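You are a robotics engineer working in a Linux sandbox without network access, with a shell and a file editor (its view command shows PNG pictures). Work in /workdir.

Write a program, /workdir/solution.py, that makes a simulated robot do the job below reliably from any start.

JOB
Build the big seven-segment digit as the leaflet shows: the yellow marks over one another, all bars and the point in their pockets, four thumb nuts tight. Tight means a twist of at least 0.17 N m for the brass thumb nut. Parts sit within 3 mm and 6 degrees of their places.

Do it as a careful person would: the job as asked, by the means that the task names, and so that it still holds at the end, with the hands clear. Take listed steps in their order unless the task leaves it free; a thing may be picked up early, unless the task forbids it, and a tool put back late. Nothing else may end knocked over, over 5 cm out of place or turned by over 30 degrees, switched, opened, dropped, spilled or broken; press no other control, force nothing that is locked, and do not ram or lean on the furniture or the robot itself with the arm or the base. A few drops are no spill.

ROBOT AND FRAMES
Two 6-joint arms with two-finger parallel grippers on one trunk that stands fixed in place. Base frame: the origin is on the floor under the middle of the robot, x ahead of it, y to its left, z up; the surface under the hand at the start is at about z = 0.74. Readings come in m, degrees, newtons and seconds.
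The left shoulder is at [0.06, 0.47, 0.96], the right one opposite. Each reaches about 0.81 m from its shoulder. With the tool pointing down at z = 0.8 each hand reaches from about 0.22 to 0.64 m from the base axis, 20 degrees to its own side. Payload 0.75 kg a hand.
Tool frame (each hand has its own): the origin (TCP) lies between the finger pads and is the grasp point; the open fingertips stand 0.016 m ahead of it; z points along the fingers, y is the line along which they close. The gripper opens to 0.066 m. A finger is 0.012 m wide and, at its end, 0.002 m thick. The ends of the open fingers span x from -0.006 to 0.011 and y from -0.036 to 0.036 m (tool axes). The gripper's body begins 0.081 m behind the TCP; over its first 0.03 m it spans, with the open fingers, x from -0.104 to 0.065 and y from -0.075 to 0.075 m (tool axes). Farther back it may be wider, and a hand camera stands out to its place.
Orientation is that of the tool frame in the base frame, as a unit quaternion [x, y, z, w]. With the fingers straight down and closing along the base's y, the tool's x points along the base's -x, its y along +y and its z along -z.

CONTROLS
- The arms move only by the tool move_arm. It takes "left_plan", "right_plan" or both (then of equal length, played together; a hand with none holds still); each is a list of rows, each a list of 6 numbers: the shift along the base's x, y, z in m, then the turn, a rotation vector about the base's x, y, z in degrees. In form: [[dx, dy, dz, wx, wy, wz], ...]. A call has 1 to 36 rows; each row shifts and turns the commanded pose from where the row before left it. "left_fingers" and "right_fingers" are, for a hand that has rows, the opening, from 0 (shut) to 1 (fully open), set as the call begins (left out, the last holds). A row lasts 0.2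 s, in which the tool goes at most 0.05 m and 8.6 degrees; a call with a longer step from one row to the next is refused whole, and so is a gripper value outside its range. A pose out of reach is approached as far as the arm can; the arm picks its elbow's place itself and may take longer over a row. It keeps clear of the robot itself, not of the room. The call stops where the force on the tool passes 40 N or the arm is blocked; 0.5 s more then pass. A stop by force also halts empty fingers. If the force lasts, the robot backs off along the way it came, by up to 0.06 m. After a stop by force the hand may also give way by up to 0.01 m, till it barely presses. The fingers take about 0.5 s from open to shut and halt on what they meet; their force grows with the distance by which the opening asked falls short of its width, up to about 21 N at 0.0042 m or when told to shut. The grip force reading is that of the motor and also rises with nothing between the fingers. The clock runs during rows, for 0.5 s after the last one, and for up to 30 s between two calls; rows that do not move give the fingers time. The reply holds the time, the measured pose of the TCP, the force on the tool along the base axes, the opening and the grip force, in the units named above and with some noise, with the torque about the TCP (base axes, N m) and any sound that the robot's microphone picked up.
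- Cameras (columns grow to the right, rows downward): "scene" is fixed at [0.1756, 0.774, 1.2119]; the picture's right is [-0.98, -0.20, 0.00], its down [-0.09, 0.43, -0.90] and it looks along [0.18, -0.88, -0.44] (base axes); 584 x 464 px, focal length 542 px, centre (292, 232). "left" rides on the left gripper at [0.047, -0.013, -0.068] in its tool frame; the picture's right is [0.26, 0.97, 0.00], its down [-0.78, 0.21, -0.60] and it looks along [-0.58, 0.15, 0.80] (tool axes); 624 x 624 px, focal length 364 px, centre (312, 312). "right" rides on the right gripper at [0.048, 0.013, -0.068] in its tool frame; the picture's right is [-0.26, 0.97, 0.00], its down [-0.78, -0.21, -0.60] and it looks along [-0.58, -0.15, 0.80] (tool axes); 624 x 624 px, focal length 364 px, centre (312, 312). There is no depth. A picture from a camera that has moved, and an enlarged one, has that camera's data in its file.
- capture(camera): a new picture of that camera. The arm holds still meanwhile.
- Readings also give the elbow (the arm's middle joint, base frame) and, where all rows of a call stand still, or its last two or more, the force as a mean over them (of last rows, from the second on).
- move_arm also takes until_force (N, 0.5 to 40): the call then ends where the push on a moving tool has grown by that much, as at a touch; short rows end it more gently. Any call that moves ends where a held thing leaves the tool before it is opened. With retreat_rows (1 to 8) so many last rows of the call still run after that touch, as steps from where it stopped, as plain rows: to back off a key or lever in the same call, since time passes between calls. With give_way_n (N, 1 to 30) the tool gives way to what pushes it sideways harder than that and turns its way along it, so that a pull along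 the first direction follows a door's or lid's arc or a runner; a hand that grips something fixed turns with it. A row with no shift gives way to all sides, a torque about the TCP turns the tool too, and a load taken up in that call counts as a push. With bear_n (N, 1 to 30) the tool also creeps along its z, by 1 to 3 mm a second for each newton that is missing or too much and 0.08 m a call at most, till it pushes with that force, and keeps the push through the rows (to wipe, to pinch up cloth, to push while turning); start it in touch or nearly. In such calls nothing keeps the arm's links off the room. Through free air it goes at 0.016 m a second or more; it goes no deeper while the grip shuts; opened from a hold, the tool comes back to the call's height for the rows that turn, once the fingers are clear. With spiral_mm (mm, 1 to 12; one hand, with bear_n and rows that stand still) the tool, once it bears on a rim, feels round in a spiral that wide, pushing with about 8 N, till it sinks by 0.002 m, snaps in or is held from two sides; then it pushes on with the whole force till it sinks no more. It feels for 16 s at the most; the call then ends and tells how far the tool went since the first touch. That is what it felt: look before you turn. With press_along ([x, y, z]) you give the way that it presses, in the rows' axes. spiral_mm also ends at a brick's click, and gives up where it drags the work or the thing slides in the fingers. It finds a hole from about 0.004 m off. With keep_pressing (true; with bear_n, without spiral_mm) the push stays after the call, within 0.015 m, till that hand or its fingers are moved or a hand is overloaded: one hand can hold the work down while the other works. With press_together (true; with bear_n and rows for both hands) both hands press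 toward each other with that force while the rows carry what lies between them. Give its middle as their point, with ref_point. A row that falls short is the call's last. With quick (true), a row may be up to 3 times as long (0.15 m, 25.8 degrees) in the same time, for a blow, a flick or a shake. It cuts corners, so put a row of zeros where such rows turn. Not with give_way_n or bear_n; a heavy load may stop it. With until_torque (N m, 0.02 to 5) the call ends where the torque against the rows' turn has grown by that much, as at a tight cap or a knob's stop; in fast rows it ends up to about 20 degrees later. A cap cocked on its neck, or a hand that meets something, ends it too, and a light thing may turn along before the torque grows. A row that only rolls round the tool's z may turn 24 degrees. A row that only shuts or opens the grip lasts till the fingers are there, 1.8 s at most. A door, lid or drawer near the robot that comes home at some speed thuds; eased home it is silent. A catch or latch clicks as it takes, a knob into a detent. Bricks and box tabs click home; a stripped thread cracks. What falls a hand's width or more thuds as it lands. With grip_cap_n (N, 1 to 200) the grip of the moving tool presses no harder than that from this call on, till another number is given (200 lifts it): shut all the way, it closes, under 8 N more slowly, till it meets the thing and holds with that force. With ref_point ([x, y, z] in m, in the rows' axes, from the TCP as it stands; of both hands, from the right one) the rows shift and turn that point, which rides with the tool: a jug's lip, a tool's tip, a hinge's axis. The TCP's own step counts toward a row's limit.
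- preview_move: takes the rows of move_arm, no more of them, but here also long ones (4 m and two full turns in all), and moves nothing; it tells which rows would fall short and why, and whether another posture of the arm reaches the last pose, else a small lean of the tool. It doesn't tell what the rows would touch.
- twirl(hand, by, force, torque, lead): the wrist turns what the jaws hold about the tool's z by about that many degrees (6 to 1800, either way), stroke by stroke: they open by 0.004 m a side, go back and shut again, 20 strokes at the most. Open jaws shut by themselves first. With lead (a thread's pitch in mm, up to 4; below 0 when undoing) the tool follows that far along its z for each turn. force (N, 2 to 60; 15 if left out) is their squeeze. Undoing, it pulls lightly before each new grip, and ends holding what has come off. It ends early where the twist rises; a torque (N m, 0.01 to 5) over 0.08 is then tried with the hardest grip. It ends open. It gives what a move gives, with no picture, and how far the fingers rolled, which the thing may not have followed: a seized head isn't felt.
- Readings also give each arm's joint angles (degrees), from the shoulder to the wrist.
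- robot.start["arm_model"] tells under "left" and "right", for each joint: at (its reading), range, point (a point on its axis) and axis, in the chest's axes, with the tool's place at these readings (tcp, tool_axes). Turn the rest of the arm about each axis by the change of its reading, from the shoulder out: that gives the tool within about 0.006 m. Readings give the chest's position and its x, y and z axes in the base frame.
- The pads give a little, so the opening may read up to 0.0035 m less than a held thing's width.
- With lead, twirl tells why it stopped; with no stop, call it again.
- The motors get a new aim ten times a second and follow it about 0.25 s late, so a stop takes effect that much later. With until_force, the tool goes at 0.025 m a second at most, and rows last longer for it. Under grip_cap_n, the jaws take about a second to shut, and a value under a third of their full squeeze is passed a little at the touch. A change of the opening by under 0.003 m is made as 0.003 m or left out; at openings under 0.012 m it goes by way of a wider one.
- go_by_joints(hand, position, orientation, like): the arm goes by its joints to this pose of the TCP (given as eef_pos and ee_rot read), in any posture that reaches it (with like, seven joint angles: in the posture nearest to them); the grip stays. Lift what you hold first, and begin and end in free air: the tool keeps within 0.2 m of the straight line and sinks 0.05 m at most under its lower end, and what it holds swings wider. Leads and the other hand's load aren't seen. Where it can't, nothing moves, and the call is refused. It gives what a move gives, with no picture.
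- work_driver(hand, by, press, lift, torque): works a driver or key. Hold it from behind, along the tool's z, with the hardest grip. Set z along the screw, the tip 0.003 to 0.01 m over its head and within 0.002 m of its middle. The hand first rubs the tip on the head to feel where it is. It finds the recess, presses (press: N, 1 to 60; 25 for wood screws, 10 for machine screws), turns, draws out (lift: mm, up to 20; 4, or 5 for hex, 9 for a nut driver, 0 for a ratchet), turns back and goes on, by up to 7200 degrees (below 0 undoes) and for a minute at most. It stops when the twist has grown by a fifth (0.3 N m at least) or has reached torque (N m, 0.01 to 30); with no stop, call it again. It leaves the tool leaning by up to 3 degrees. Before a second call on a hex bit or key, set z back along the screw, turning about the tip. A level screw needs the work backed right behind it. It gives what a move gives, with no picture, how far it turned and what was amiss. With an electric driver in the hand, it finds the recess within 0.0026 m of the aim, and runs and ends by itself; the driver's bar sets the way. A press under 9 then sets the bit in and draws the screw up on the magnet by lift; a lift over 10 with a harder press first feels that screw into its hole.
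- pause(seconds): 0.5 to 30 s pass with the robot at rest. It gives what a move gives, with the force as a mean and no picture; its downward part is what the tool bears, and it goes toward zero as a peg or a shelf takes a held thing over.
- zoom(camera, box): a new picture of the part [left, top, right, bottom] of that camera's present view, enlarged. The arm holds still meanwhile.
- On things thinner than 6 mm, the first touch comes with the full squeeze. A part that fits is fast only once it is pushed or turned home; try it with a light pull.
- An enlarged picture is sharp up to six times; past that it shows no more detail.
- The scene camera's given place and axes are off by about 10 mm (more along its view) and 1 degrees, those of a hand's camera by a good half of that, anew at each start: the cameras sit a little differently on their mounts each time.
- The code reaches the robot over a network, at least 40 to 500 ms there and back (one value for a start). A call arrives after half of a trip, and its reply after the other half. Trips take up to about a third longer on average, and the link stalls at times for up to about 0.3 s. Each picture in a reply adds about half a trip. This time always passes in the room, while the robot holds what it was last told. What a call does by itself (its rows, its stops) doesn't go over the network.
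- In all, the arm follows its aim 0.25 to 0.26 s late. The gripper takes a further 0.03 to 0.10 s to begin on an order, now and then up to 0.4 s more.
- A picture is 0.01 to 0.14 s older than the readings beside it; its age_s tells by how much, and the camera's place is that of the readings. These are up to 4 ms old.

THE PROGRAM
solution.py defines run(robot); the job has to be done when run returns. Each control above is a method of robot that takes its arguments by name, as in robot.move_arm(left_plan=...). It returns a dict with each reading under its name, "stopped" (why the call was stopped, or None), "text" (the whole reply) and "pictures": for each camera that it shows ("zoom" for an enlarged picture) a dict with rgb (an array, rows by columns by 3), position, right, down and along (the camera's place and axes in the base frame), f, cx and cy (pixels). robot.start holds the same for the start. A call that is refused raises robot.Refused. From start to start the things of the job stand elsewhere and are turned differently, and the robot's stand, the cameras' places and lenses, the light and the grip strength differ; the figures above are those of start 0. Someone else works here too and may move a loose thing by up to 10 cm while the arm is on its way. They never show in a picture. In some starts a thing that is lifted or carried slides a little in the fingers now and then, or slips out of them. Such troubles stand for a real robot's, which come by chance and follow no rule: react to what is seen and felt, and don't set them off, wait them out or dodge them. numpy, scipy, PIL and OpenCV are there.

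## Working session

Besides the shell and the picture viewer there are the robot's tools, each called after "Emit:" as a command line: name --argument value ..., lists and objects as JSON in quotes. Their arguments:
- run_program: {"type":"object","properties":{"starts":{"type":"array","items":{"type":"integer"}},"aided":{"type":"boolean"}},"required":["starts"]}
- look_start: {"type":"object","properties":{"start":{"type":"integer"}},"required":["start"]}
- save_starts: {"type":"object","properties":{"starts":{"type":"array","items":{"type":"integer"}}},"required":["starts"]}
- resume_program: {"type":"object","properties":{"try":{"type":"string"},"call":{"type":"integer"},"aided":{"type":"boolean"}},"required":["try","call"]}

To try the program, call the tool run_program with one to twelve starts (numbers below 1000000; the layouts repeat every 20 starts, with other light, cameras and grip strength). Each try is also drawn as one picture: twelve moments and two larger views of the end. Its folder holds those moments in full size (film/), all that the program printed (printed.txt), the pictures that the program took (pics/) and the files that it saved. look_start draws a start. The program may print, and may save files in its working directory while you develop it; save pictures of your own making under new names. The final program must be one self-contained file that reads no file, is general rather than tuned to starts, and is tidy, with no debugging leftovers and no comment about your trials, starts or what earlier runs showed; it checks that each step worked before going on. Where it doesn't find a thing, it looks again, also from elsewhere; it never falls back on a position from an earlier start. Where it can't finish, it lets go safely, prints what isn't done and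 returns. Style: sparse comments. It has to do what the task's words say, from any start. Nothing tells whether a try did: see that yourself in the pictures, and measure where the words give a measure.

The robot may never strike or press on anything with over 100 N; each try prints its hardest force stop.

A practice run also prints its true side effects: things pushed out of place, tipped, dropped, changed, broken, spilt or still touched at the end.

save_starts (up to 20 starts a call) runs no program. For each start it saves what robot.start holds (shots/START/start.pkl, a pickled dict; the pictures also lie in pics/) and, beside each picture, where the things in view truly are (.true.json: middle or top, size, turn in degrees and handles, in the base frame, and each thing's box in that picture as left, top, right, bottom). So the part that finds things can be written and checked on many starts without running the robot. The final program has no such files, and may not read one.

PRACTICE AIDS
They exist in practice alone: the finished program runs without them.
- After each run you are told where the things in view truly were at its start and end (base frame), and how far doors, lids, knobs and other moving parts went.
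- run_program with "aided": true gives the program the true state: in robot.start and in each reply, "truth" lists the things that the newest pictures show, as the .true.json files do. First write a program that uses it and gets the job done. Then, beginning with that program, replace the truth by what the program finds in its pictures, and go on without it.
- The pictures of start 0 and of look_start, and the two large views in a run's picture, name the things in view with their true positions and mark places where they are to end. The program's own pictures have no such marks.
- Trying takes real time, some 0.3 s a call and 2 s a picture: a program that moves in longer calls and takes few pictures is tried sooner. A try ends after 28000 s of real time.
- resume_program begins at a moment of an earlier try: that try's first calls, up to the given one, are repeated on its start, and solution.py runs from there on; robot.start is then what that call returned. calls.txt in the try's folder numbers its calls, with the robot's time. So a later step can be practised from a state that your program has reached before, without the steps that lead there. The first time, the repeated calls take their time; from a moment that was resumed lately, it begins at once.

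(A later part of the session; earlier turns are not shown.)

```bash
cd /workdir && cat src/a_base.py src/b_arm.py
```

```text
"""Builds the big seven-segment digit with two soft arms, guided by the hand cameras."""
import functools
import itertools
import math

import cv2
import numpy as np
from scipy.spatial import ConvexHull
from scipy.spatial.transform import Rotation

MM = 0.001
EX, EY, EZ = np.eye(3)


def unit(v):
    v = np.asarray(v, float)
    return v / np.maximum(np.linalg.norm(v, axis=-1, keepdims=True), 1e-12)


def norm(v):
    return float(np.linalg.norm(v))


def rot(vector):
    return cv2.Rodrigues(np.asarray(vector, float))[0]


def turn(axis, degrees):
    return rot(unit(axis) * np.radians(degrees))


def spin(axis, radians):
    """Rotations about the x, y or z axis (0, 1, 2) for a whole array of angles."""
    first, second = (axis + 1) % 3, (axis + 2) % 3
    result = np.zeros(np.shape(radians) + (3, 3))
    result[..., axis, axis] = 1
    result[..., first, first] = result[..., second, second] = np.cos(radians)
    result[..., second, first], result[..., first, second] = np.sin(radians), -np.sin(radians)
    return result


def rotvec(matrix):
    return Rotation.from_matrix(matrix[:3, :3]).as_rotvec()


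def frame(position=(0, 0, 0), rotation=None):
    pose = np.eye(4)
    pose[:3, 3] = position
    if rotation is not None:
        pose[:3, :3] = rotation
    return pose


def inv(pose):
    return frame(-pose[:3, :3].T @ pose[:3, 3], pose[:3, :3].T)


def apply(pose, points):
    return np.asarray(points, float) @ pose[:3, :3].T + pose[:3, 3]


def moved(poses, shift):
    return frame(shift) @ poses


def nudged(pose, step):
    """The pose shifted by step[:3] and turned about its own origin by step[3:], in the outer axes."""
    return frame(pose[:3, 3] + step[:3], rot(step[3:]) @ pose[:3, :3])


def gap(goal, pose):
    return np.r_[goal[:3, 3] - pose[:3, 3], rotvec(goal[:3, :3] @ pose[:3, :3].T)]


def angle(a, b):
    return float(np.degrees(np.arccos(np.clip(unit(a) @ unit(b), -1, 1))))


def yaw_of(pose):
    return float(np.degrees(np.arctan2(pose[1, 0], pose[0, 0])))


def wrap(degrees, period=360):
    return (degrees + period / 2) % period - period / 2


def tilt_of(pose):
    return angle(pose[:3, 2], EZ)


def aligning(a, b):
    """The smallest rotation that takes direction a to direction b."""
    axis = np.cross(a, b)
    return turn(axis, angle(a, b)) if norm(axis) > 1e-9 else np.eye(3)


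class Trouble(Exception):
    """A step did not work out; the work is looked at again before going on."""


DOWN = np.diag([-1.0, 1.0, -1.0])
LINKS = np.array([[0, 0, 0], [0.05955, 0, 0.3], [0, 0, 0.3], [0, 0, 0], [0, 0, 0], [0, 0, 0.1998]])
LOWEST = np.radians([-170, -100, 26, -170, 15, -170])
HIGHEST = np.radians([170, 66, 170, 170, 122, 170])
PLAY = np.radians([0.24, 0.58, 0.42, 0, 0, 0.28])
SOFTNESS = np.radians([0, 0.15, 0.135, 0.7, 0.35, 0])
WEIGHTS = np.array([7.8, 8.8, 7.8])
FULL_OPENING = 0.066


def pointing(yaw, pitch=0.0, roll=0.0):
    """A tool orientation; a positive pitch leans the fingertips toward the camera's side."""
    return turn(EZ, yaw) @ DOWN @ turn(EY, pitch) @ turn(EX, roll)


def read_pose(reply, side):
    return frame(reply[side + '_eef_pos'], Rotation.from_quat(reply[side + '_ee_rot']).as_matrix())


def camera_pose(picture):
    left, _, right = np.linalg.svd(np.array([picture['right'], picture['down'], picture['along']]).T)
    return frame(picture['position'], left @ right)


class Arm:
    """One arm. Poses are true ones: the joints' readings plus their calibrated offsets."""

    def __init__(self, robot, side):
        self.robot, self.side = robot, side
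        self.sign = 1 if side == 'left' else -1
        self.shoulder = np.array(robot.start['chest position']).round(3) + [0.06, 0.47 * self.sign, 0]
        self.axes = np.array([-self.sign * EZ, EY, EY, -self.sign * EZ, EY, -self.sign * EZ])
        self.offset, self.shift, self.bias = np.zeros(6), np.zeros(3), np.zeros(6)
        self.stopped, self.synced = None, False
        self.take(robot.start)
        self.command = self.q - self.sag(self.q)
        self.nominal_mount = inv(self.forward(self.q)) @ camera_pose(robot.start['pictures'][side])
        self.mount = self.nominal_mount

    def chain(self, q):
        point, rotation, points, axes = self.shoulder, np.eye(3), [], []
        for axis, link, amount in zip(self.axes, LINKS, q):
            points.append(point)
            axes.append(rotation @ axis)
            rotation = rotation @ rot(axis * amount)
            point = point + rotation @ link
        return frame(point, rotation), np.array(points), np.array(axes)

    def forward(self, q):
        return self.chain(q)[0]

    def jacobian(self, q, at=np.zeros(3)):
        pose, points, axes = self.chain(q)
        return np.c_[np.cross(axes, apply(pose, at) - points), axes].T

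    def solve(self, poses):
        """The joint readings that put the tool at each pose; not numbers where it is out of reach."""
        x, y, z = np.moveaxis(poses[..., :3, 3] - LINKS[5, 2] * poses[..., :3, 2] - self.shoulder - self.shift, -1, 0)
        upper, fore, skew = norm(LINKS[1]), LINKS[2, 2], math.atan2(LINKS[1, 0], LINKS[1, 2])
        cosine = np.clip((x * x + y * y + z * z - upper ** 2 - fore ** 2) / (2 * upper * fore), -1, 1)
        bend, heading = np.arccos(cosine), np.arctan2(y, x)
        lean = np.arctan2(np.hypot(x, y), z) - np.arctan2(fore * np.sin(bend), upper + fore * cosine)
        wrist = np.swapaxes(spin(2, heading) @ spin(1, lean + bend), -1, -2) @ poses[..., :3, :3]
        q = np.stack([-self.sign * heading, lean - skew, bend + skew,
                      -self.sign * np.arctan2(wrist[..., 1, 2], wrist[..., 0, 2]),
                      np.arccos(np.clip(wrist[..., 2, 2], -1, 1)),
                      -self.sign * np.arctan2(wrist[..., 2, 1], -wrist[..., 2, 0])], -1) - self.offset
        return np.where(((q > LOWEST) & (q < HIGHEST)).all(-1, keepdims=True), q, np.nan)

    def pose_at(self, q):
        return moved(self.forward(q + self.offset), self.shift)

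    @property
    def pose(self):
        return self.pose_at(self.q)

    def refined(self, q, measured, spread):
        """The joints near q that best explain a measured tool pose."""
        weights = np.r_[np.full(3, 1e4), np.full(3, 1 / spread)]
        system = np.r_[self.jacobian(q) * weights[:, None], np.eye(6) * 2e3]
        wanted = np.r_[gap(measured, self.forward(q)) * weights, np.zeros(6)]
        return q + np.linalg.lstsq(system, wanted, rcond=None)[0]

    def take(self, reply):
        rounded = np.radians(np.delete(reply[self.side + '_joint angles'], 2))
        self.q = self.refined(rounded, read_pose(reply, self.side), 7e-4)
        self.width = reply[self.side + '_gripper_width']
        self.force = np.array(reply[self.side + '_force'])
        self.torque = np.array(reply[self.side + '_torque'])

    def sag(self, q):
        """How far each joint hangs from its command."""
        pose, points, axes = self.chain(q)
        centres = [(points[1] + points[2]) / 2, (points[2] + points[4]) / 2, apply(pose, -0.11 * EZ)]
        torques = [sum(weight * np.cross(EZ, centre - points[joint]) @ axes[joint]
                       for weight, centre, last in zip(WEIGHTS, centres, (1, 3, 5)) if joint <= last) for joint in range(6)]
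        return SOFTNESS * torques + self.bias

    def synchronise(self):
        """Sets the commanded pose outright, so that it is known exactly."""
        pose = self.forward(self.command)
        try:
            self.take(self.robot.go_by_joints(
                hand=self.side, position=pose[:3, 3].tolist(), orientation=Rotation.from_matrix(pose[:3, :3]).as_quat().tolist(),
                like=np.insert(np.degrees(self.command), 2, 0).tolist()))
            self.synced = True
        except self.robot.Refused:
            pass

    def send(self, commands, **options):
        """Plays joint commands as rows; tells whether they all ran."""
        poses = [self.forward(q) for q in [self.command, *commands]]
        rows = [gap(b, a) * np.repeat([1, 180 / np.pi], 3) for a, b in zip(poses, poses[1:])]
        for first in range(0, len(rows), 36):
            plan = np.array(rows[first:first + 36])
            reply = self.robot.move_arm(**{self.side + '_plan': plan.tolist()}, **options)
            self.take(reply)
            self.command, self.stopped = commands[first + len(plan) - 1], reply['stopped']
            note(side=self.side, q=self.q, c=self.command, sag=self.sag(self.q))  #dbg
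            if self.stopped or np.abs(self.q - self.command).max() > np.radians(9):
                self.command, self.synced = self.q - self.sag(self.q), False
                return False
        return True

    def through(self, waypoints, pace=1.0, **options):
        """Goes through these joint positions, with the sag and the joints' play taken up."""
        commands, start = [], self.command
        for before, q in zip([self.q, *waypoints], waypoints):
            end = q - self.sag(q) + PLAY * np.clip((q - before) / np.radians(0.1), -1, 1)
            swing = np.abs(end - start)
            count = math.ceil(max(swing.sum() / 0.14, swing[:3].sum() / 0.06, 1e-6) / pace)
            commands += [start + (end - start) * (i + 1) / count for i in range(count)]
            start = end
        return self.send(commands + commands[-1:], **options)

    def nudge(self, error, at, levers, push=0.0, care=1.0):
        """One step that takes the tool's point `at` through this error.

        Joints that stick land only roughly, so they are held in the middle of their play unless they are needed.
        """
        weights = np.r_[1, 1, 0.6, levers]
        jacobian = self.jacobian(self.q + self.offset, at) * weights[:, None]
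        scatter = (care * np.radians([0.13, 0.05, 0.17, 0, 0, 0.15]) * np.linalg.norm(jacobian, axis=0)) ** 2
        best = None
        for turning, shoulder, elbow, rolling in itertools.product((0, 1), repeat=4):
            free = np.array([turning, shoulder or push > 0, elbow, 1, 1, rolling])
            change = np.linalg.lstsq(np.r_[jacobian * free, np.eye(6) * 0.01], np.r_[error * weights, np.zeros(6)], rcond=None)[0]
            cost = norm(jacobian @ change - error * weights) ** 2 + scatter @ free
            if best is None or cost < best[0]:
                best = cost, change, np.sign(change) * free
        _, change, way = best
        if push > 0:
            change[1], way[1] = max(change[1], 0) + push / np.hypot(*(self.pose[:2, 3] - self.shoulder[:2])), 1
        done = self.send([self.q + change - self.sag(self.q) + PLAY * way])
        if done:
            self.bias[3:5] += 0.35 * (self.q - self.command - self.sag(self.q))[3:5]
        return done

    def fingers(self, opening, **options):
        fraction = float(np.clip(opening / FULL_OPENING, 0, 1))
        rest = np.where(PLAY > 0, self.q - self.sag(self.q), self.command)
        self.send([rest] * 2, **{self.side + '_fingers': fraction}, **options)
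```

```bash
cd /workdir && cat src/c_shapes.py src/d_outline.py src/e_world.py
```

```text
GOLD, RED, GREEN, PALE, DARK, ANY = range(6)


def box(x0, x1, y0, y1):
    return np.array([(x0, y0), (x1, y0), (x1, y1), (x0, y1)], float)


def oblong(x, y, length, width):
    return box(x - length / 2, x + length / 2, y - width / 2, y + width / 2)


def circle(x, y, radius, sides=32):
    turns = (np.arange(sides) + 0.5) * 2 * np.pi / sides
    return np.c_[x + radius * np.cos(turns), y + radius * np.sin(turns)]


def raised(outline, z):
    return np.c_[outline, np.full(len(outline), z)] * MM


def hull_planes(points):
    planes = ConvexHull(points).equations
    return planes[np.unique(planes.round(6), axis=0, return_index=True)[1]]


def moved_planes(pose, planes):
    normals = planes[:, :3] @ pose[:3, :3].T
    return np.c_[normals, planes[:, 3] - normals @ pose[:3, 3]]


class Shape:
    """A thing's model, given in millimetres: edges to look for, and convex solids that take up room."""

    def __init__(self, name, paint, step):
        self.name, self.paint, self.step = name, paint, step * MM
        self.solids, self.hulls, self.rows = [], [], []

    def edge(self, start, end, faces, inward, paint, kind):
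        count = max(1, round(norm(end - start) / self.step))
        for share in (np.arange(count) + 0.5) / count:
            self.rows.append(np.r_[start + (end - start) * share, unit(end - start), *faces, inward, paint, kind])

    def sides(self, outline, z):
        ring = raised(outline, z)
        return [(a, b, unit(np.cross(b - a, EZ))) for a, b in zip(ring, np.roll(ring, -1, 0))]

    def solid(self, points):
        self.hulls.append(points)
        self.solids.append(hull_planes(points))

    def prism(self, outline, low, high, paint=None, rims=(True, True), creases=False):
        """An upright block. Its edges count on the thing's outline, and the top rim everywhere."""
        paint = self.paint if paint is None else paint
        self.solid(np.r_[raised(outline, low), raised(outline, high)])
        for z, face, wanted in zip((low, high), (-EZ, EZ), rims):
            for a, b, out in self.sides(outline, z) if wanted else ():
                self.edge(a, b, (face, out), -face - out, paint, creases)
        sides = self.sides(outline, low)
        for (a, _, out), (_, _, before) in zip(sides, sides[-1:] + sides):
            self.edge(a, a + EZ * (high - low) * MM, (before, out), -before - out, paint, 0)

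    def patch(self, outline, z, paint, face=EZ):
        """A painted area on a face, or with paint ANY the rim of a hole."""
        for a, b, out in self.sides(outline, z):
            self.edge(a, b, (face, face), -out, paint, 2)

    def finish(self, face=()):
        table = np.array(self.rows)
        self.points, self.tangents, self.face_a, self.face_b, self.inward = np.split(table[:, :15], 5, axis=1)
        self.paints, self.kinds = table[:, 15:].T.astype(int)
        self.corners = np.concatenate(self.hulls)
        self.mark = self.points[self.paints == GOLD].mean(0) if GOLD in self.paints else None
        self.middle = (self.corners.min(0) + self.corners.max(0)) / 2
        self.height = self.corners[:, 2].max()
        self.radius = np.linalg.norm(self.corners - self.middle, axis=1).max()
        cloud = np.concatenate([self.points, *face])
        self.cloud = cloud[np.unique((cloud / self.step / 1.3).round(), axis=0, return_index=True)[1]]
        self.top = self.hulls[0][:, 2].max()
        return self


STUDS = np.array([(x, y, 0) for x in (92, -92) for y in (48, -48)]) * MM
CROSS_BARS = [(56, 0), (0, 0), (-56, 0)]
UPRIGHT_BARS = [(28, 28), (28, -28), (-28, 28), (-28, -28)]
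POINT_PLACE = (-56, -48)
CHIP_X = -34


def plate_face(z, windows=False):
    grid = np.array(list(itertools.product(range(-100, 101, 8), range(-56, 57, 8))))
    return [raised(grid[~(windows & (np.abs(np.abs(grid) - (28, 0)) < 18).all(1))], z)]


def segments(length, width):
    return ([oblong(x, y, width, length) for x, y in CROSS_BARS]
            + [oblong(x, y, length, width) for x, y in UPRIGHT_BARS])


def base_shape():
    shape = Shape('base', PALE, 4)
    shape.prism(oblong(0, 0, 215.2, 123), 2, 11.4, creases=True)
    shape.patch(box(-107, -87.9, -35.1, 35.1), 12.5, GOLD)
    for x, y, _ in STUDS / MM:
        shape.prism(circle(x, y, 2.9, 16), 12, 68, ANY, rims=(False, False))
    return shape.finish(plate_face(12))


def board_shape():
    shape = Shape('lamp board', GREEN, 4)
    shape.prism(oblong(0, 0, 211.8, 123.8), 1, 2.4)
    shape.prism(oblong(CHIP_X, 0, 14, 26), 2.4, 15, DARK)
    shape.patch(box(-103.2, -90.8, -30.2, 30.2), 2.8, GOLD)
    for outline in segments(38.5, 7.1):
        shape.patch(outline, 2.8, ANY)
    for x, y, _ in STUDS / MM:
        shape.patch(circle(x, y, 3.6, 8), 2.4, ANY)
    return shape.finish(plate_face(2.4))


def reflector_shape():
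    shape = Shape('reflector', DARK, 4)
    shape.prism(oblong(0, 0, 211.8, 123.9), 0.5, 10)
    shape.patch(box(-103.2, -90.8, -30.2, 30.2), 10.4, GOLD)
    for outline in segments(38.7, 12.7) + [oblong(x, 0, 34, 34) for x in (-28, 28)]:
        shape.patch(outline, 10, ANY)
    shape.patch(circle(*POINT_PLACE, 5.4, 12), 10, ANY)
    for x, y, _ in STUDS / MM:
        shape.prism(circle(x, y, 9, 16), 10, 20.1, rims=(False, True))
        shape.patch(circle(x, y, 3.5, 8), 20.1, ANY)
    return shape.finish(plate_face(10, windows=True))


def spacer_shape():
    shape = Shape('spacer', PALE, 1.5)
    shape.prism(circle(0, 0, 7.5), 0, 20, creases=True)
    shape.patch(circle(0, 0, 3.35, 20), 20, ANY)
    shape.patch(circle(0, 0, 3.35, 20), 0, ANY, -EZ)
    return shape.finish()


def nut_shape():
    shape = Shape('nut', GOLD, 1.5)
    shape.prism(circle(0, 0, 12.5, 12), 5, 15, creases=True)
    shape.prism(circle(0, 0, 6.5, 20), 0, 5, rims=(True, False))
    shape.patch(circle(0, 0, 3.3, 28), 15, ANY)
    shape.patch(circle(0, 0, 3.3, 28), 0, ANY, -EZ)
    return shape.finish()


def bar_shape():
    shape = Shape('bar', RED, 2)
    head = np.array([(-26, 0), (-19, -7), (19, -7), (26, 0), (19, 7), (-19, 7)]) * (0.993, 0.98)
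    shape.prism(head, 10, 21.8, creases=True)
    shape.prism(oblong(0, 0, 38, 12), 1, 10, rims=(True, False), creases=True)
    return shape.finish()


def point_shape():
    shape = Shape('point', RED, 1.5)
    shape.prism(circle(0, 0, 7), 10, 21.8, creases=True)
    shape.prism(circle(0, 0, 5), 1, 10, rims=(True, False), creases=True)
    return shape.finish()


BASE, BOARD, REFLECTOR = base_shape(), board_shape(), reflector_shape()
SPACER, NUT, BAR, POINT = spacer_shape(), nut_shape(), bar_shape(), point_shape()
PLATES = (BASE, BOARD, REFLECTOR)


def block(x0, x1, y0, y1, z0, z1):
    return np.r_[raised(box(x0, x1, y0, y1), z0), raised(box(x0, x1, y0, y1), z1)]


BLADE = [(-3.5, 0, 16), (7.5, 0, 16), (-3.5, 2, 16), (7.5, 2, 16), (19, 5, -36), (19, 24, -36),
         (-27, 6, -48), (-27, 27, -48), (-27, 7, -60), (-27, 28, -60), (19, 7, -60), (19, 28, -60)]
KNUCKLE = [(x, y, z) for x, z in ((17, -33), (28, -43), (28, -54), (20, -81), (-20, -81), (-20, -33)) for y in (6, 28)]
HOUSING = [block(-22, 22, -75, 75, -107, -81), block(22, 65, -30, 30, -97, -70),
           block(-104, 30, -25, 25, -142, -98), block(-40, 40, -45, 45, -240, -107)]
FINGERTIP = np.array([2, 0, 16]) * MM


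def finger_hulls(opening):
    return [(np.array(part) * MM + EY * opening / 2) * (1, side, 1) for part in (BLADE, KNUCKLE) for side in (1, -1)]


@functools.lru_cache(None)
def finger_solids(opening):
    return [hull_planes(hull) for hull in finger_hulls(opening)]


class Outline:
    """The room that a hand and its load take up, in the tool's frame, with a margin around each piece."""

    def __init__(self, opening, load=()):
        hulls = [*finger_hulls(opening), *HOUSING, *load]
        margins = np.array([0, 0, 3, 3] + [7] * len(HOUSING) + [0] * len(load)) * MM
        solids = [hull_planes(hull) - (0, 0, 0, margin) for hull, margin in zip(hulls, margins)]
        self.planes, self.firsts = np.concatenate(solids), np.cumsum([0] + [len(solid) for solid in solids[:-1]])
        self.corners, self.margins = np.concatenate(hulls), np.repeat(margins, [len(hull) for hull in hulls])

    def distance(self, points):
        return np.maximum.reduceat(points @ self.planes[:, :3].T + self.planes[:, 3], self.firsts, axis=1).min()


TABLE, TRAY = 0.740, 0.749
TRAY_HALF = np.array([135, 380]) * MM
TRAY_RIM = np.array([a + (b - a) * share for a, b in itertools.pairwise(raised(box(-135, 135, -380, 380), 0)[[0, 1, 2, 3, 0]])
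                     for share in np.linspace(0, 1, 120)])
PLATE_HALF = np.array([107, 62]) * MM


class Thing:
    def __init__(self, shape, pose):
        self.shape, self.pose, self.seat, self.doubts = shape, pose, None, 0

    @property
    def middle(self):
        return apply(self.pose, self.shape.middle)

    @property
    def solids(self):
        return [moved_planes(self.pose, planes) for planes in self.shape.solids]


class World:
    """Where the things lie, as last seen. A thing with a seat is built in, and moves with the base."""

    def __init__(self):
        self.things = []

    def all(self, *shapes):
        return [thing for thing in self.things if thing.shape in shapes]

    def loose(self, *shapes):
        return [thing for thing in self.all(*shapes) if thing.seat is None]

    @property
    def base(self):
        return self.all(BASE)[0].pose

    def put_base(self, pose):
        for thing in self.things:
            if thing.seat is not None:
                thing.pose = pose @ thing.seat

    def floor(self, points, plates=True):
        """The height of the table, tray or plate under these points."""
        local = apply(inv(self.base), points)
        level = np.where((np.abs(local[..., :2]) < TRAY_HALF).all(-1), TRAY, TABLE)
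        for plate in self.all(*PLATES) if plates else ():
            local = apply(inv(plate.pose), points)
            top = points[..., 2] - (local[..., 2] - plate.shape.top) / max(plate.pose[2, 2], 0.5)
            level = np.where((np.abs(local[..., :2]) < PLATE_HALF).all(-1), np.maximum(level, top), level)
        return level

    def solids(self, *but):
        return [solid for thing in self.things if thing not in but for solid in thing.solids]

    def gauge(self, outline, *but):
        """A function that tells how much room a hand has at a pose: to the things, the table and the leaflet."""
        clouds = [apply(thing.pose, thing.shape.cloud) for thing in self.things if thing not in but]
        cloud, to_base = np.concatenate([apply(self.base, TRAY_RIM), *clouds]), inv(self.base)

        def room(pose):
            corners = apply(pose, outline.corners)
            x, y, z = apply(to_base, corners).T
            leaflet = np.max([0.137 + 0.37 * z - 0.93 * x, np.abs(y - 0.09) - 0.26, z - 0.28], axis=0)
            neighbours = np.maximum(0.49 - y, z - 0.07)
            free = np.min([leaflet, neighbours, corners[:, 2] - self.floor(corners, False)], axis=0) - outline.margins
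            near = cloud[((cloud > corners.min(0) - 0.03) & (cloud < corners.max(0) + 0.03)).all(1)]
            return min(free.min(), outline.distance(apply(inv(pose), near)) if len(near) else 0.03)
        return room
```

```bash
cd /workdir && cat src/f_vision.py src/g_plates.py src/h_parts.py
```

```text
def ramp(value, start, end):
    return np.clip((value - start) / (end - start), 0, 1)


def likeness(rgb, paint):
    """How much colours look like a paint rather than like the wooden tray, from 0 to 1."""
    logs = np.log(rgb + np.float32(8))
    warm, dry, light = logs[..., 0] - logs[..., 1], logs[..., 1] - logs[..., 2], rgb.mean(-1)
    if paint == GOLD:
        golden = np.maximum(ramp(dry - 1.6 * warm, 0.17, 0.37), ramp(dry, 0.68, 0.92))
        glare = ramp(rgb[..., :2].min(-1), 240, 250)
        return np.maximum(glare, golden * ramp(warm, -0.2, -0.05) * ramp(warm - 0.25 * dry, 0.5, 0.35))
    if paint == RED:
        return ramp(warm - 0.55 * dry, 0.08, 0.35)
    if paint == GREEN:
        return ramp(warm, 0, -0.2)
    if paint == PALE:
        return ramp(np.hypot(1.5 * (warm - 0.03), dry - 0.06), 0.36, 0.2) * ramp(light, 55, 85)
    if paint == DARK:
        return ramp(np.hypot(warm, dry - 0.05), 0.45, 0.25) * ramp(light, 130, 90)
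    return np.ones_like(light)


def hidden(eye, points, solids, margin=0.0):
    """Which points lie behind any of these convex solids, seen from the eye."""
    result = np.zeros(len(points), bool)
    rays = points - eye
    reach = 1 - 0.6 * MM / np.linalg.norm(rays, axis=1)
    for planes in solids:
        slope = rays @ planes[:, :3].T
        share = (margin - planes[:, :3] @ eye - planes[:, 3]) / np.where(slope == 0, 1e-12, slope)
        enter = np.where(slope < 0, share, 0).max(1)
        leave = np.where(slope >= 0, share, 1).min(1)
        result |= (enter < leave) & (enter < reach)
    return result


class Picture:
    """A hand camera's picture with the camera's true pose and whatever stands in front of the scene."""

    def __init__(self, data, pose, blockers=()):
        self.rgb = data['rgb'].astype(np.float32)
        self.size = np.array(self.rgb.shape[1::-1])
        self.focal, self.centre = data['f'], np.array([data['cx'], data['cy']]) - 0.5
        self.pose, self.blockers = pose, list(blockers)

    @property
    def eye(self):
        return self.pose[:3, 3]

    def local(self, points):
        return (points - self.eye) @ self.pose[:3, :3]

    def project(self, points):
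        local = self.local(points)
        return local[..., :2] / np.maximum(local[..., 2:], 1e-3) * self.focal + self.centre

    def on_level(self, pixels, z):
        """Where the rays through these pixels meet the level z."""
        flat = (np.asarray(pixels, float) - self.centre) / self.focal
        rays = np.concatenate([flat, np.ones_like(flat[..., :1])], -1) @ self.pose[:3, :3].T
        return self.eye + rays * (z - self.eye[2]) / np.minimum(rays[..., 2:], -1e-3)

    def shows(self, points, also=(), margin=0.7 * MM):
        pixels = self.project(points)
        inside = (pixels > 3).all(1) & (pixels < self.size - 4).all(1)
        inside[inside] = ~hidden(self.eye, points[inside], [*self.blockers, *also], margin)
        return inside

    def sample(self, pixels):
        pixels = pixels.astype(np.float32)
        return cv2.remap(self.rgb, pixels[..., 0], pixels[..., 1], cv2.INTER_LINEAR, borderMode=cv2.BORDER_REPLICATE)


def visible_edges(shape, pose, picture, others=()):
    """The model's edge points that the picture can show, and which of them lie on an outline."""
    eye = apply(inv(pose), picture.eye)
    toward = unit(eye - shape.points)
    a, b = (shape.face_a * toward).sum(1), (shape.face_b * toward).sum(1)
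    outline = (a * b < 0) | (shape.kinds == 2)
    chosen = np.flatnonzero(np.where(shape.kinds == 0, outline, np.maximum(a, b) > 0.1))
    chosen = chosen[picture.shows(apply(pose, shape.points[chosen]), others)]
    chosen = chosen[~hidden(eye, shape.points[chosen], shape.solids, -0.15 * MM)]
    return chosen, outline[chosen]


def find_edges(shape, pose, picture, chosen, outline, reach):
    """Looks across each edge for its image: the offsets in pixels, their quality and how the pose moves them."""
    points = apply(pose, shape.points[chosen])
    pixels, local = picture.project(points), picture.local(points)
    along = unit(picture.project(points + 1e-4 * shape.tangents[chosen] @ pose[:3, :3].T) - pixels)
    across = np.c_[along[:, 1], -along[:, 0]]
    inward = picture.project(points + 1e-4 * shape.inward[chosen] @ pose[:3, :3].T) - pixels
    across *= np.where((inward * across).sum(1) > 0, -1, 1)[:, None]
    scale = picture.focal / local[:, 2]
    width = max(reach * np.median(scale), 1.2)
    stride = max(0.5, width / 8)
    offsets = np.arange(-round(2.5 * width / stride) - 7, round(2.5 * width / stride) + 8) * stride
    line = pixels[:, None] + across[:, None] * offsets[:, None]
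    colours = sum(picture.sample(line + along[:, None] * shift) for shift in (-1.5, 0, 1.5)) / 3
    colours = cv2.GaussianBlur(colours, (7, 1), 1.2)
    slope = np.linalg.norm(np.gradient(colours, axis=1), axis=2)
    inner, outer = np.roll(colours, 4, 1), np.roll(colours, -4, 1)
    quality = ramp(np.linalg.norm(inner - outer, axis=2) / (colours.mean(2) + 40), 0.04, 0.25)
    for paint in set(shape.paints[chosen]) - {ANY}:
        rows = shape.paints[chosen] == paint
        within, without = likeness(inner[rows], paint), likeness(outer[rows], paint)
        match = np.where(outline[rows, None], within * (1 - 0.7 * without), np.maximum(within, without))
        quality[rows] *= 0.08 + 0.92 * ramp(match, 0.05, 0.7)
    quality *= (slope > np.roll(slope, 1, 1)) & (slope >= np.roll(slope, -1, 1))
    quality[:, :4] = quality[:, -4:] = 0
    rows, best = np.arange(len(chosen)), (quality * np.exp(-0.5 * (offsets / width) ** 2)).argmax(1).clip(1, None)
    before, peak, after = (slope[rows, best + k] for k in (-1, 0, 1))
    found = offsets[best] + stride * np.clip((before - after) / np.minimum(2 * (before + after) - 4 * peak, -1e-6), -1, 1)
    push = np.c_[across, -(across * local[:, :2]).sum(1) / local[:, 2]] * scale[:, None] @ picture.pose[:3, :3].T
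    noise = np.hypot(0.3, 0.1 * MM * scale)
    jacobian = np.c_[push, np.cross(points - pose[:3, 3], push)]
    return np.c_[found / noise, quality[rows, best], np.maximum(0.35 * width / noise, 1.5), jacobian / noise[:, None]]


class Fit:
    """A model's pose as fitted to pictures; support is the share of its edges that were found there."""

    def __init__(self, shape, pictures, guess, spread, reaches, others=(), axes=np.eye(3), start=None):
        self.shape, self.pose = shape, guess if start is None else start
        self.support, self.matches, self.knowledge = 0.0, 0.0, np.zeros((6, 6))
        scaled = np.kron(np.eye(2), axes.T) / (np.array(spread) * np.repeat([MM, np.pi / 180], 3))[:, None]
        prior = scaled.T @ scaled
        for reach in reaches:
            seen = [(picture, *visible_edges(shape, self.pose, picture, others)) for picture in pictures]
            found = [find_edges(shape, self.pose, *view, reach * MM) for view in seen if len(view[1]) > 3]
            if not found:
                self.support, self.matches = 0.0, 0.0
                break
            table = np.concatenate(found)
            (offset, quality, tolerance), jacobian = table[:, :3].T, table[:, 3:]
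            step, pull = np.zeros(6), prior @ gap(guess, self.pose)
            for _ in range(6):
                weight = quality / (1 + ((offset - jacobian @ step) / tolerance) ** 2)
                weight *= min(1, 25 * len(found) / (weight.sum() + 1e-9)) / (tolerance / 1.5)
                self.knowledge = jacobian.T @ (jacobian * weight[:, None])
                step = np.linalg.solve(self.knowledge + prior, jacobian.T @ (weight * offset) + pull)
            self.pose = nudged(self.pose, step)
            self.matches = (np.sqrt(quality) * (np.abs(offset - jacobian @ step) < 3)).sum()
            self.support = self.matches / len(table)
        self.doubt = np.sqrt(np.diag(np.linalg.inv(self.knowledge + prior)))


COARSE, FINE = (9, 6, 3, 1.5, 0.7, 0.4), (2.5, 1.2, 0.6, 0.3)


def blobs(picture, paint, least=12):
    """Outlines of the patches of this paint."""
    mask = (likeness(cv2.blur(picture.rgb, (3, 3)), paint) > 0.5).astype(np.uint8)
    mask = cv2.morphologyEx(mask, cv2.MORPH_OPEN, np.ones((3, 3), np.uint8))
    outlines = cv2.findContours(mask, cv2.RETR_EXTERNAL, cv2.CHAIN_APPROX_NONE)[0]
    return [outline[:, 0] for outline in outlines if cv2.contourArea(outline) >= least]


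def extent(points):
    """Middle, length, width and heading of the smallest level rectangle around these points."""
    middle, (length, width), heading = cv2.minAreaRect((points[:, :2] / MM).astype(np.float32))
    if length < width:
        length, width, heading = width, length, heading + 90
    return np.r_[np.array(middle) * MM, points[0, 2]], length, width, heading


def plates_in(picture, shapes, levels=(-0.012, 0.012, 0.036)):
    """Fits of the plates whose yellow marks show in the picture."""
    face = np.array([(x, y, 0.0) for x in (-78, -70, 70, 85) for y in (-25, 0, 25)]) * MM
    found = {}
    for outline, level in itertools.product(blobs(picture, GOLD, 150), levels):
        middle, length, width, heading = extent(picture.on_level(outline, TRAY + level))
        if not (45 < length < 95 and 7 < width < 0.55 * length):
            continue
        for shape, side in itertools.product(shapes, (90, -90)):
            rotation = turn(EZ, heading + side)
            guess = frame(middle - rotation @ shape.mark, rotation)
            probes = apply(guess, face + EZ * shape.mark[2])
            probes = probes[picture.shows(probes)]
            if len(probes) < 4 or likeness(picture.sample(picture.project(probes)[None]), shape.paint).mean() < 0.6:
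                continue
            fit = Fit(shape, [picture], guess, (20, 20, 20, 6, 6, 6), COARSE)
            if fit.support > 0.6 and fit.matches > max(90, found[shape].matches if shape in found else 0):
                found[shape] = fit
    return found


def cross_matrix(v):
    return np.cross(np.eye(3), v)


class Sighting:
    """A plate's pose relative to a hand camera, at known joint readings."""

    def __init__(self, picture, fit):
        self.q, self.shape, self.seen = picture.q, fit.shape, inv(picture.pose) @ fit.pose
        carried = np.block([[np.eye(3), -cross_matrix(fit.pose[:3, 3] - picture.eye)], [np.zeros((3, 3)), np.eye(3)]])
        wobble = carried @ np.diag(np.repeat([0.35 * MM, np.radians(0.08)], 3) ** 2) @ carried.T
        self.weights = np.linalg.cholesky(np.linalg.inv(np.linalg.inv(fit.knowledge + np.eye(6) * 100) + wobble)).T


def calibrate(arm, sightings, plates, fixed_base, trusted):
    """Finds the arm's joint offsets and camera mount, and the plates' poses; returns each sighting's misfit."""
    shapes = [shape for shape in plates if any(sighting.shape is shape for sighting in sightings)]
    level = {shape: frame(plates[shape][:3, 3] * (1, 1, 0) + EZ * TRAY, turn(EZ, yaw_of(plates[shape]))) for shape in shapes}
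    degree = np.pi / 180
    spread = [np.full(6, 2 * degree), np.repeat([5 * MM, 0.7 * degree], 3), np.array([25 if fixed_base else 0.1] * 2 + [25]) * MM]
    for shape in shapes:
        loose = 1e-4 if fixed_base else 1
        tilt = 0.001 if angle(plates[shape][:3, 2], plates[BASE][:3, 2]) < 1.5 and trusted else 1
        spread.append([loose, loose, 1e-5, 1e-4, 1e-4, loose] if shape is BASE else [1, 1, 1, tilt, tilt, 1])
    spread = np.concatenate(spread)

    def adopt(x):
        x = x * spread
        arm.offset, arm.mount, arm.shift = x[:6], nudged(arm.nominal_mount, x[6:12]), x[12:15]
        plates.update({shape: nudged(level[shape], step) for shape, step in zip(shapes, x[15:].reshape(-1, 6))})
        return np.array([s.weights @ gap(arm.pose_at(s.q) @ arm.mount @ s.seen, plates[s.shape]) for s in sightings])

    x, trust = np.zeros(len(spread)), np.ones((len(sightings), 1))
    for tolerance in (300, 30, 10, 5, 4, 4):
        misfit = adopt(x)
        slopes = np.array([((adopt(x + step) - misfit) * trust).ravel() * 1e4 for step in np.eye(len(x)) * 1e-4])
        x = x - np.linalg.solve(slopes @ slopes.T + np.eye(len(x)), slopes @ (misfit * trust).ravel() + x)
        trust = (1 + (adopt(x) ** 2).sum(1, keepdims=True) / tolerance ** 2) ** -0.5
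    return np.linalg.norm(adopt(x), axis=1)


def postures(shape):
    """Orientations in which a small part may be found."""
    def around(tilt, axis, span, step):
        return [turn(EZ, yaw) @ turn(axis, tilt) for yaw in range(0, span, step)]
    if shape is SPACER:
        return [np.eye(3)] + around(90, EY, 180, 15) + around(50, EY, 360, 30)
    if shape is NUT:
        return [rotation for tilt in (0, 180) for rotation in around(tilt, EY, 30, 10)] + [
            rotation for tilt in (27, 42, 56, 88) for rotation in around(tilt, EY, 360, 24)]
    if shape is POINT:
        return [np.eye(3), turn(EY, 180)] + around(85, EY, 360, 20)
    return around(0, EX, 180, 8) + around(180, EX, 180, 12) + around(88, EX, 360, 12)


def resting(shape, rotation, middle, floor):
    """The pose with the shape's middle over this place and its lowest corner on the floor."""
    lowest = ((shape.corners - shape.middle) @ rotation[2]).min()
    return frame(np.r_[middle[:2], floor - lowest] - rotation @ shape.middle, rotation)


class PaintMap:
    """A picture's likeness to one paint, at a coarse scale, for matching silhouettes."""
    BORDER = 120

    def __init__(self, picture, paint):
        distance = norm(picture.on_level(picture.size * (0.5, 0.4), TRAY) - picture.eye)
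        self.picture, self.zoom = picture, min(1.0, 1500 * min(distance, 0.4) / picture.focal)
        small = cv2.resize(picture.rgb, None, fx=self.zoom, fy=self.zoom, interpolation=cv2.INTER_AREA)
        self.map = np.pad(likeness(cv2.GaussianBlur(small, (3, 3), 0.6), paint), self.BORDER).astype(np.float32)
        for outline in cv2.findContours((self.map > 0.5).astype(np.uint8), cv2.RETR_LIST, cv2.CHAIN_APPROX_NONE)[0]:
            if 0 < cv2.contourArea(outline, True) < (0.011 * picture.focal * self.zoom / min(distance, 0.4)) ** 2:
                cv2.fillPoly(self.map, [outline], 1)

    def pixels(self, points):
        return (self.picture.project(points) + 0.5) * self.zoom - 0.5 + self.BORDER

    def source(self, pixels):
        return (np.asarray(pixels) - self.BORDER + 0.5) / self.zoom - 0.5

    def outlines(self, hulls, pose):
        return [cv2.convexHull(self.pixels(apply(pose, hull)).clip(-9e3, 9e3).astype(np.float32))[:, 0] for hull in hulls]

    def match(self, shape, pose, slack=0):
        """How well the silhouette covers paint and only paint, and the pose moved to where it does so best."""
        outlines = self.outlines(shape.hulls, pose)
        low = np.concatenate(outlines).min(0).astype(int) - 4
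        mask = np.zeros(np.minimum(np.concatenate(outlines).max(0).astype(int) + 6 - low, 200)[::-1], np.uint8)
        for outline in outlines:
            cv2.fillConvexPoly(mask, ((outline - low) * 8).astype(np.int32), 1, shift=3)
        (left, top), (height, width) = low - slack, np.array(mask.shape) + 2 * slack
        window = self.map[max(top, 0):top + height, max(left, 0):left + width]
        if window.shape != (height, width):
            return 0.0, pose
        rim = cv2.dilate(mask, np.ones((7, 7), np.uint8)) - cv2.dilate(mask, np.ones((3, 3), np.uint8))
        template = (mask / max(mask.sum(), 1) - 0.8 * rim / max(rim.sum(), 1)).astype(np.float32)
        _, score, _, where = cv2.minMaxLoc(cv2.matchTemplate(window, template, cv2.TM_CCORR))
        middle = apply(pose, shape.middle)
        return score, moved(pose, self.picture.on_level(self.source(self.pixels(middle) + where - slack), middle[2]) - middle)

    def erase(self, hulls, pose):
        if self.picture.local(apply(pose, np.concatenate(hulls)))[:, 2].min() > 0.01:
            for outline in self.outlines(hulls, pose):
                cv2.fillConvexPoly(self.map, outline.round().astype(np.int32), 0)
                cv2.polylines(self.map, [outline.round().astype(np.int32)], True, 0, 4)


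def fit_resting(world, shape, pictures, guess, leeway, others=()):
    """Fits a part that lies on something: its lowest corner stays at the height that it has in the guess."""
    floor, flat = apply(guess, shape.corners)[:, 2].min(), abs(guess[2, 2]) > 0.995
    fit, tilt = None, 0.3 if flat else 10
    for reaches in ((leeway, leeway * 0.6, 0.8), (0.8, 0.4, 0.25)):
        fit = Fit(shape, pictures, guess, (6, 6, 0.5, tilt, tilt, 12), reaches, others, start=fit and fit.pose)
        guess = resting(shape, (guess if flat else fit.pose)[:3, :3], apply(fit.pose, shape.middle), floor)
    if shape in (SPACER, POINT):
        x, y, _ = fit.pose[:3, 2]
        heading = yaw_of(guess) if flat else math.degrees(math.atan2(y, x))
        fit.pose[:3, :3] = guess[:3, :3] if flat else turn(EZ, heading) @ turn(EY, tilt_of(fit.pose))
    corners = apply(fit.pose, shape.corners)
    inset = apply(fit.pose, shape.middle + 0.75 * (shape.corners - shape.middle))
    fit.afloat = abs((corners[:, 2] - world.floor(inset)).min())
    return fit


def identify(world, paints, shapes, pixel):
    """The best fit of any of these shapes, in any posture, around a pixel."""
    picture, best = paints.picture, None
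    spot = picture.on_level(pixel, TRAY + 0.012)
    spot = picture.on_level(pixel, world.floor(spot) + 0.012)
    for floor in set(world.floor(spot + raised(circle(0, 0, 16, 6), 0)).round(3)):
        guesses = []
        for shape in shapes:
            for rotation in postures(shape):
                guess = resting(shape, rotation, spot, floor)
                middle = apply(guess, shape.middle)
                guess = moved(guess, picture.on_level(pixel, middle[2]) - middle)
                guesses.append((*paints.match(shape, guess, 24 if shape is BAR else 10), shape))
        guesses = sorted((entry for entry in guesses if entry[0] > 0.3), key=lambda entry: -entry[0])
        upright = [entry for entry in guesses if entry[1][2, 2] > 0.99][:3]
        for _, guess, shape in upright + [entry for entry in guesses[:8] if entry[1][2, 2] < 0.99]:
            fit = fit_resting(world, shape, [picture], guess, 2.5)
            fit.cover = paints.match(shape, fit.pose)[0]
            fit.merit = fit.support + 0.6 * fit.cover + 0.04 * (guess[2, 2] > 0.99) - 0.15 * ramp(fit.afloat, 0.003, 0.008)
            if best is None or fit.merit > best.merit:
                best = fit
    return best


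def parts_in(world, picture, shapes):
    """Fits of the loose small parts of these shapes, all of one paint, that the picture shows whole."""
    paints, found = PaintMap(picture, shapes[0].paint), []
    for thing in world.things:
        if thing.seat is not None and thing.shape in shapes:
            paints.erase(thing.shape.hulls, thing.pose)
        elif thing.shape in PLATES and NUT in shapes:
            paints.erase([thing.shape.points[thing.shape.paints == GOLD]], thing.pose)
    tried = np.zeros(paints.map.shape, np.uint8)
    for _ in range(60):
        solid = cv2.morphologyEx((paints.map > 0.5).astype(np.uint8), cv2.MORPH_CLOSE, np.ones((3, 3), np.uint8))
        solid = cv2.morphologyEx(solid, cv2.MORPH_OPEN, np.ones((5, 5), np.uint8))
        _, thickness, _, pixel = cv2.minMaxLoc(cv2.distanceTransform(solid, cv2.DIST_L2, 3) * (tried == 0))
        if thickness < 2:
            break
        labels = cv2.connectedComponents(solid)[1]
        blob = labels == labels[pixel[::-1]]
        spot = picture.on_level(paints.source(pixel), TRAY + 0.012)
        pixel_size = picture.local(spot)[2] / picture.focal / paints.zoom
        x, y, _ = apply(inv(world.base), spot)
        sprawls = np.ptp(np.argwhere(blob), axis=0).max() * pixel_size > (0.16 if BAR in shapes else 0.07)
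        if sprawls or not (-0.24 < x < (0.16 if -0.15 < y < 0.33 else 0.24) and -0.47 < y < 0.5):
            tried[blob] = 1
            continue
        cv2.circle(tried, pixel, int(np.clip(0.011 / pixel_size, 3, 60)), 1, -1)
        fit = identify(world, paints, shapes, paints.source(pixel)) if thickness * pixel_size > 0.003 else None
        if fit and fit.support > 0.55 and fit.cover > 0.5 and fit.matches > 25:
            paints.erase(fit.shape.hulls, fit.pose)
            if in_view(picture, fit, 1.5 if fit.shape is POINT else 1.05):
                found.append(fit)
    return found


def in_view(picture, thing, swell, others=()):
    """Whether the picture shows the whole of a thing's place, swollen by this factor."""
    shape = thing.shape
    return picture.shows(apply(thing.pose, shape.middle + swell * (shape.cloud[::5] - shape.middle)), others).all()
```

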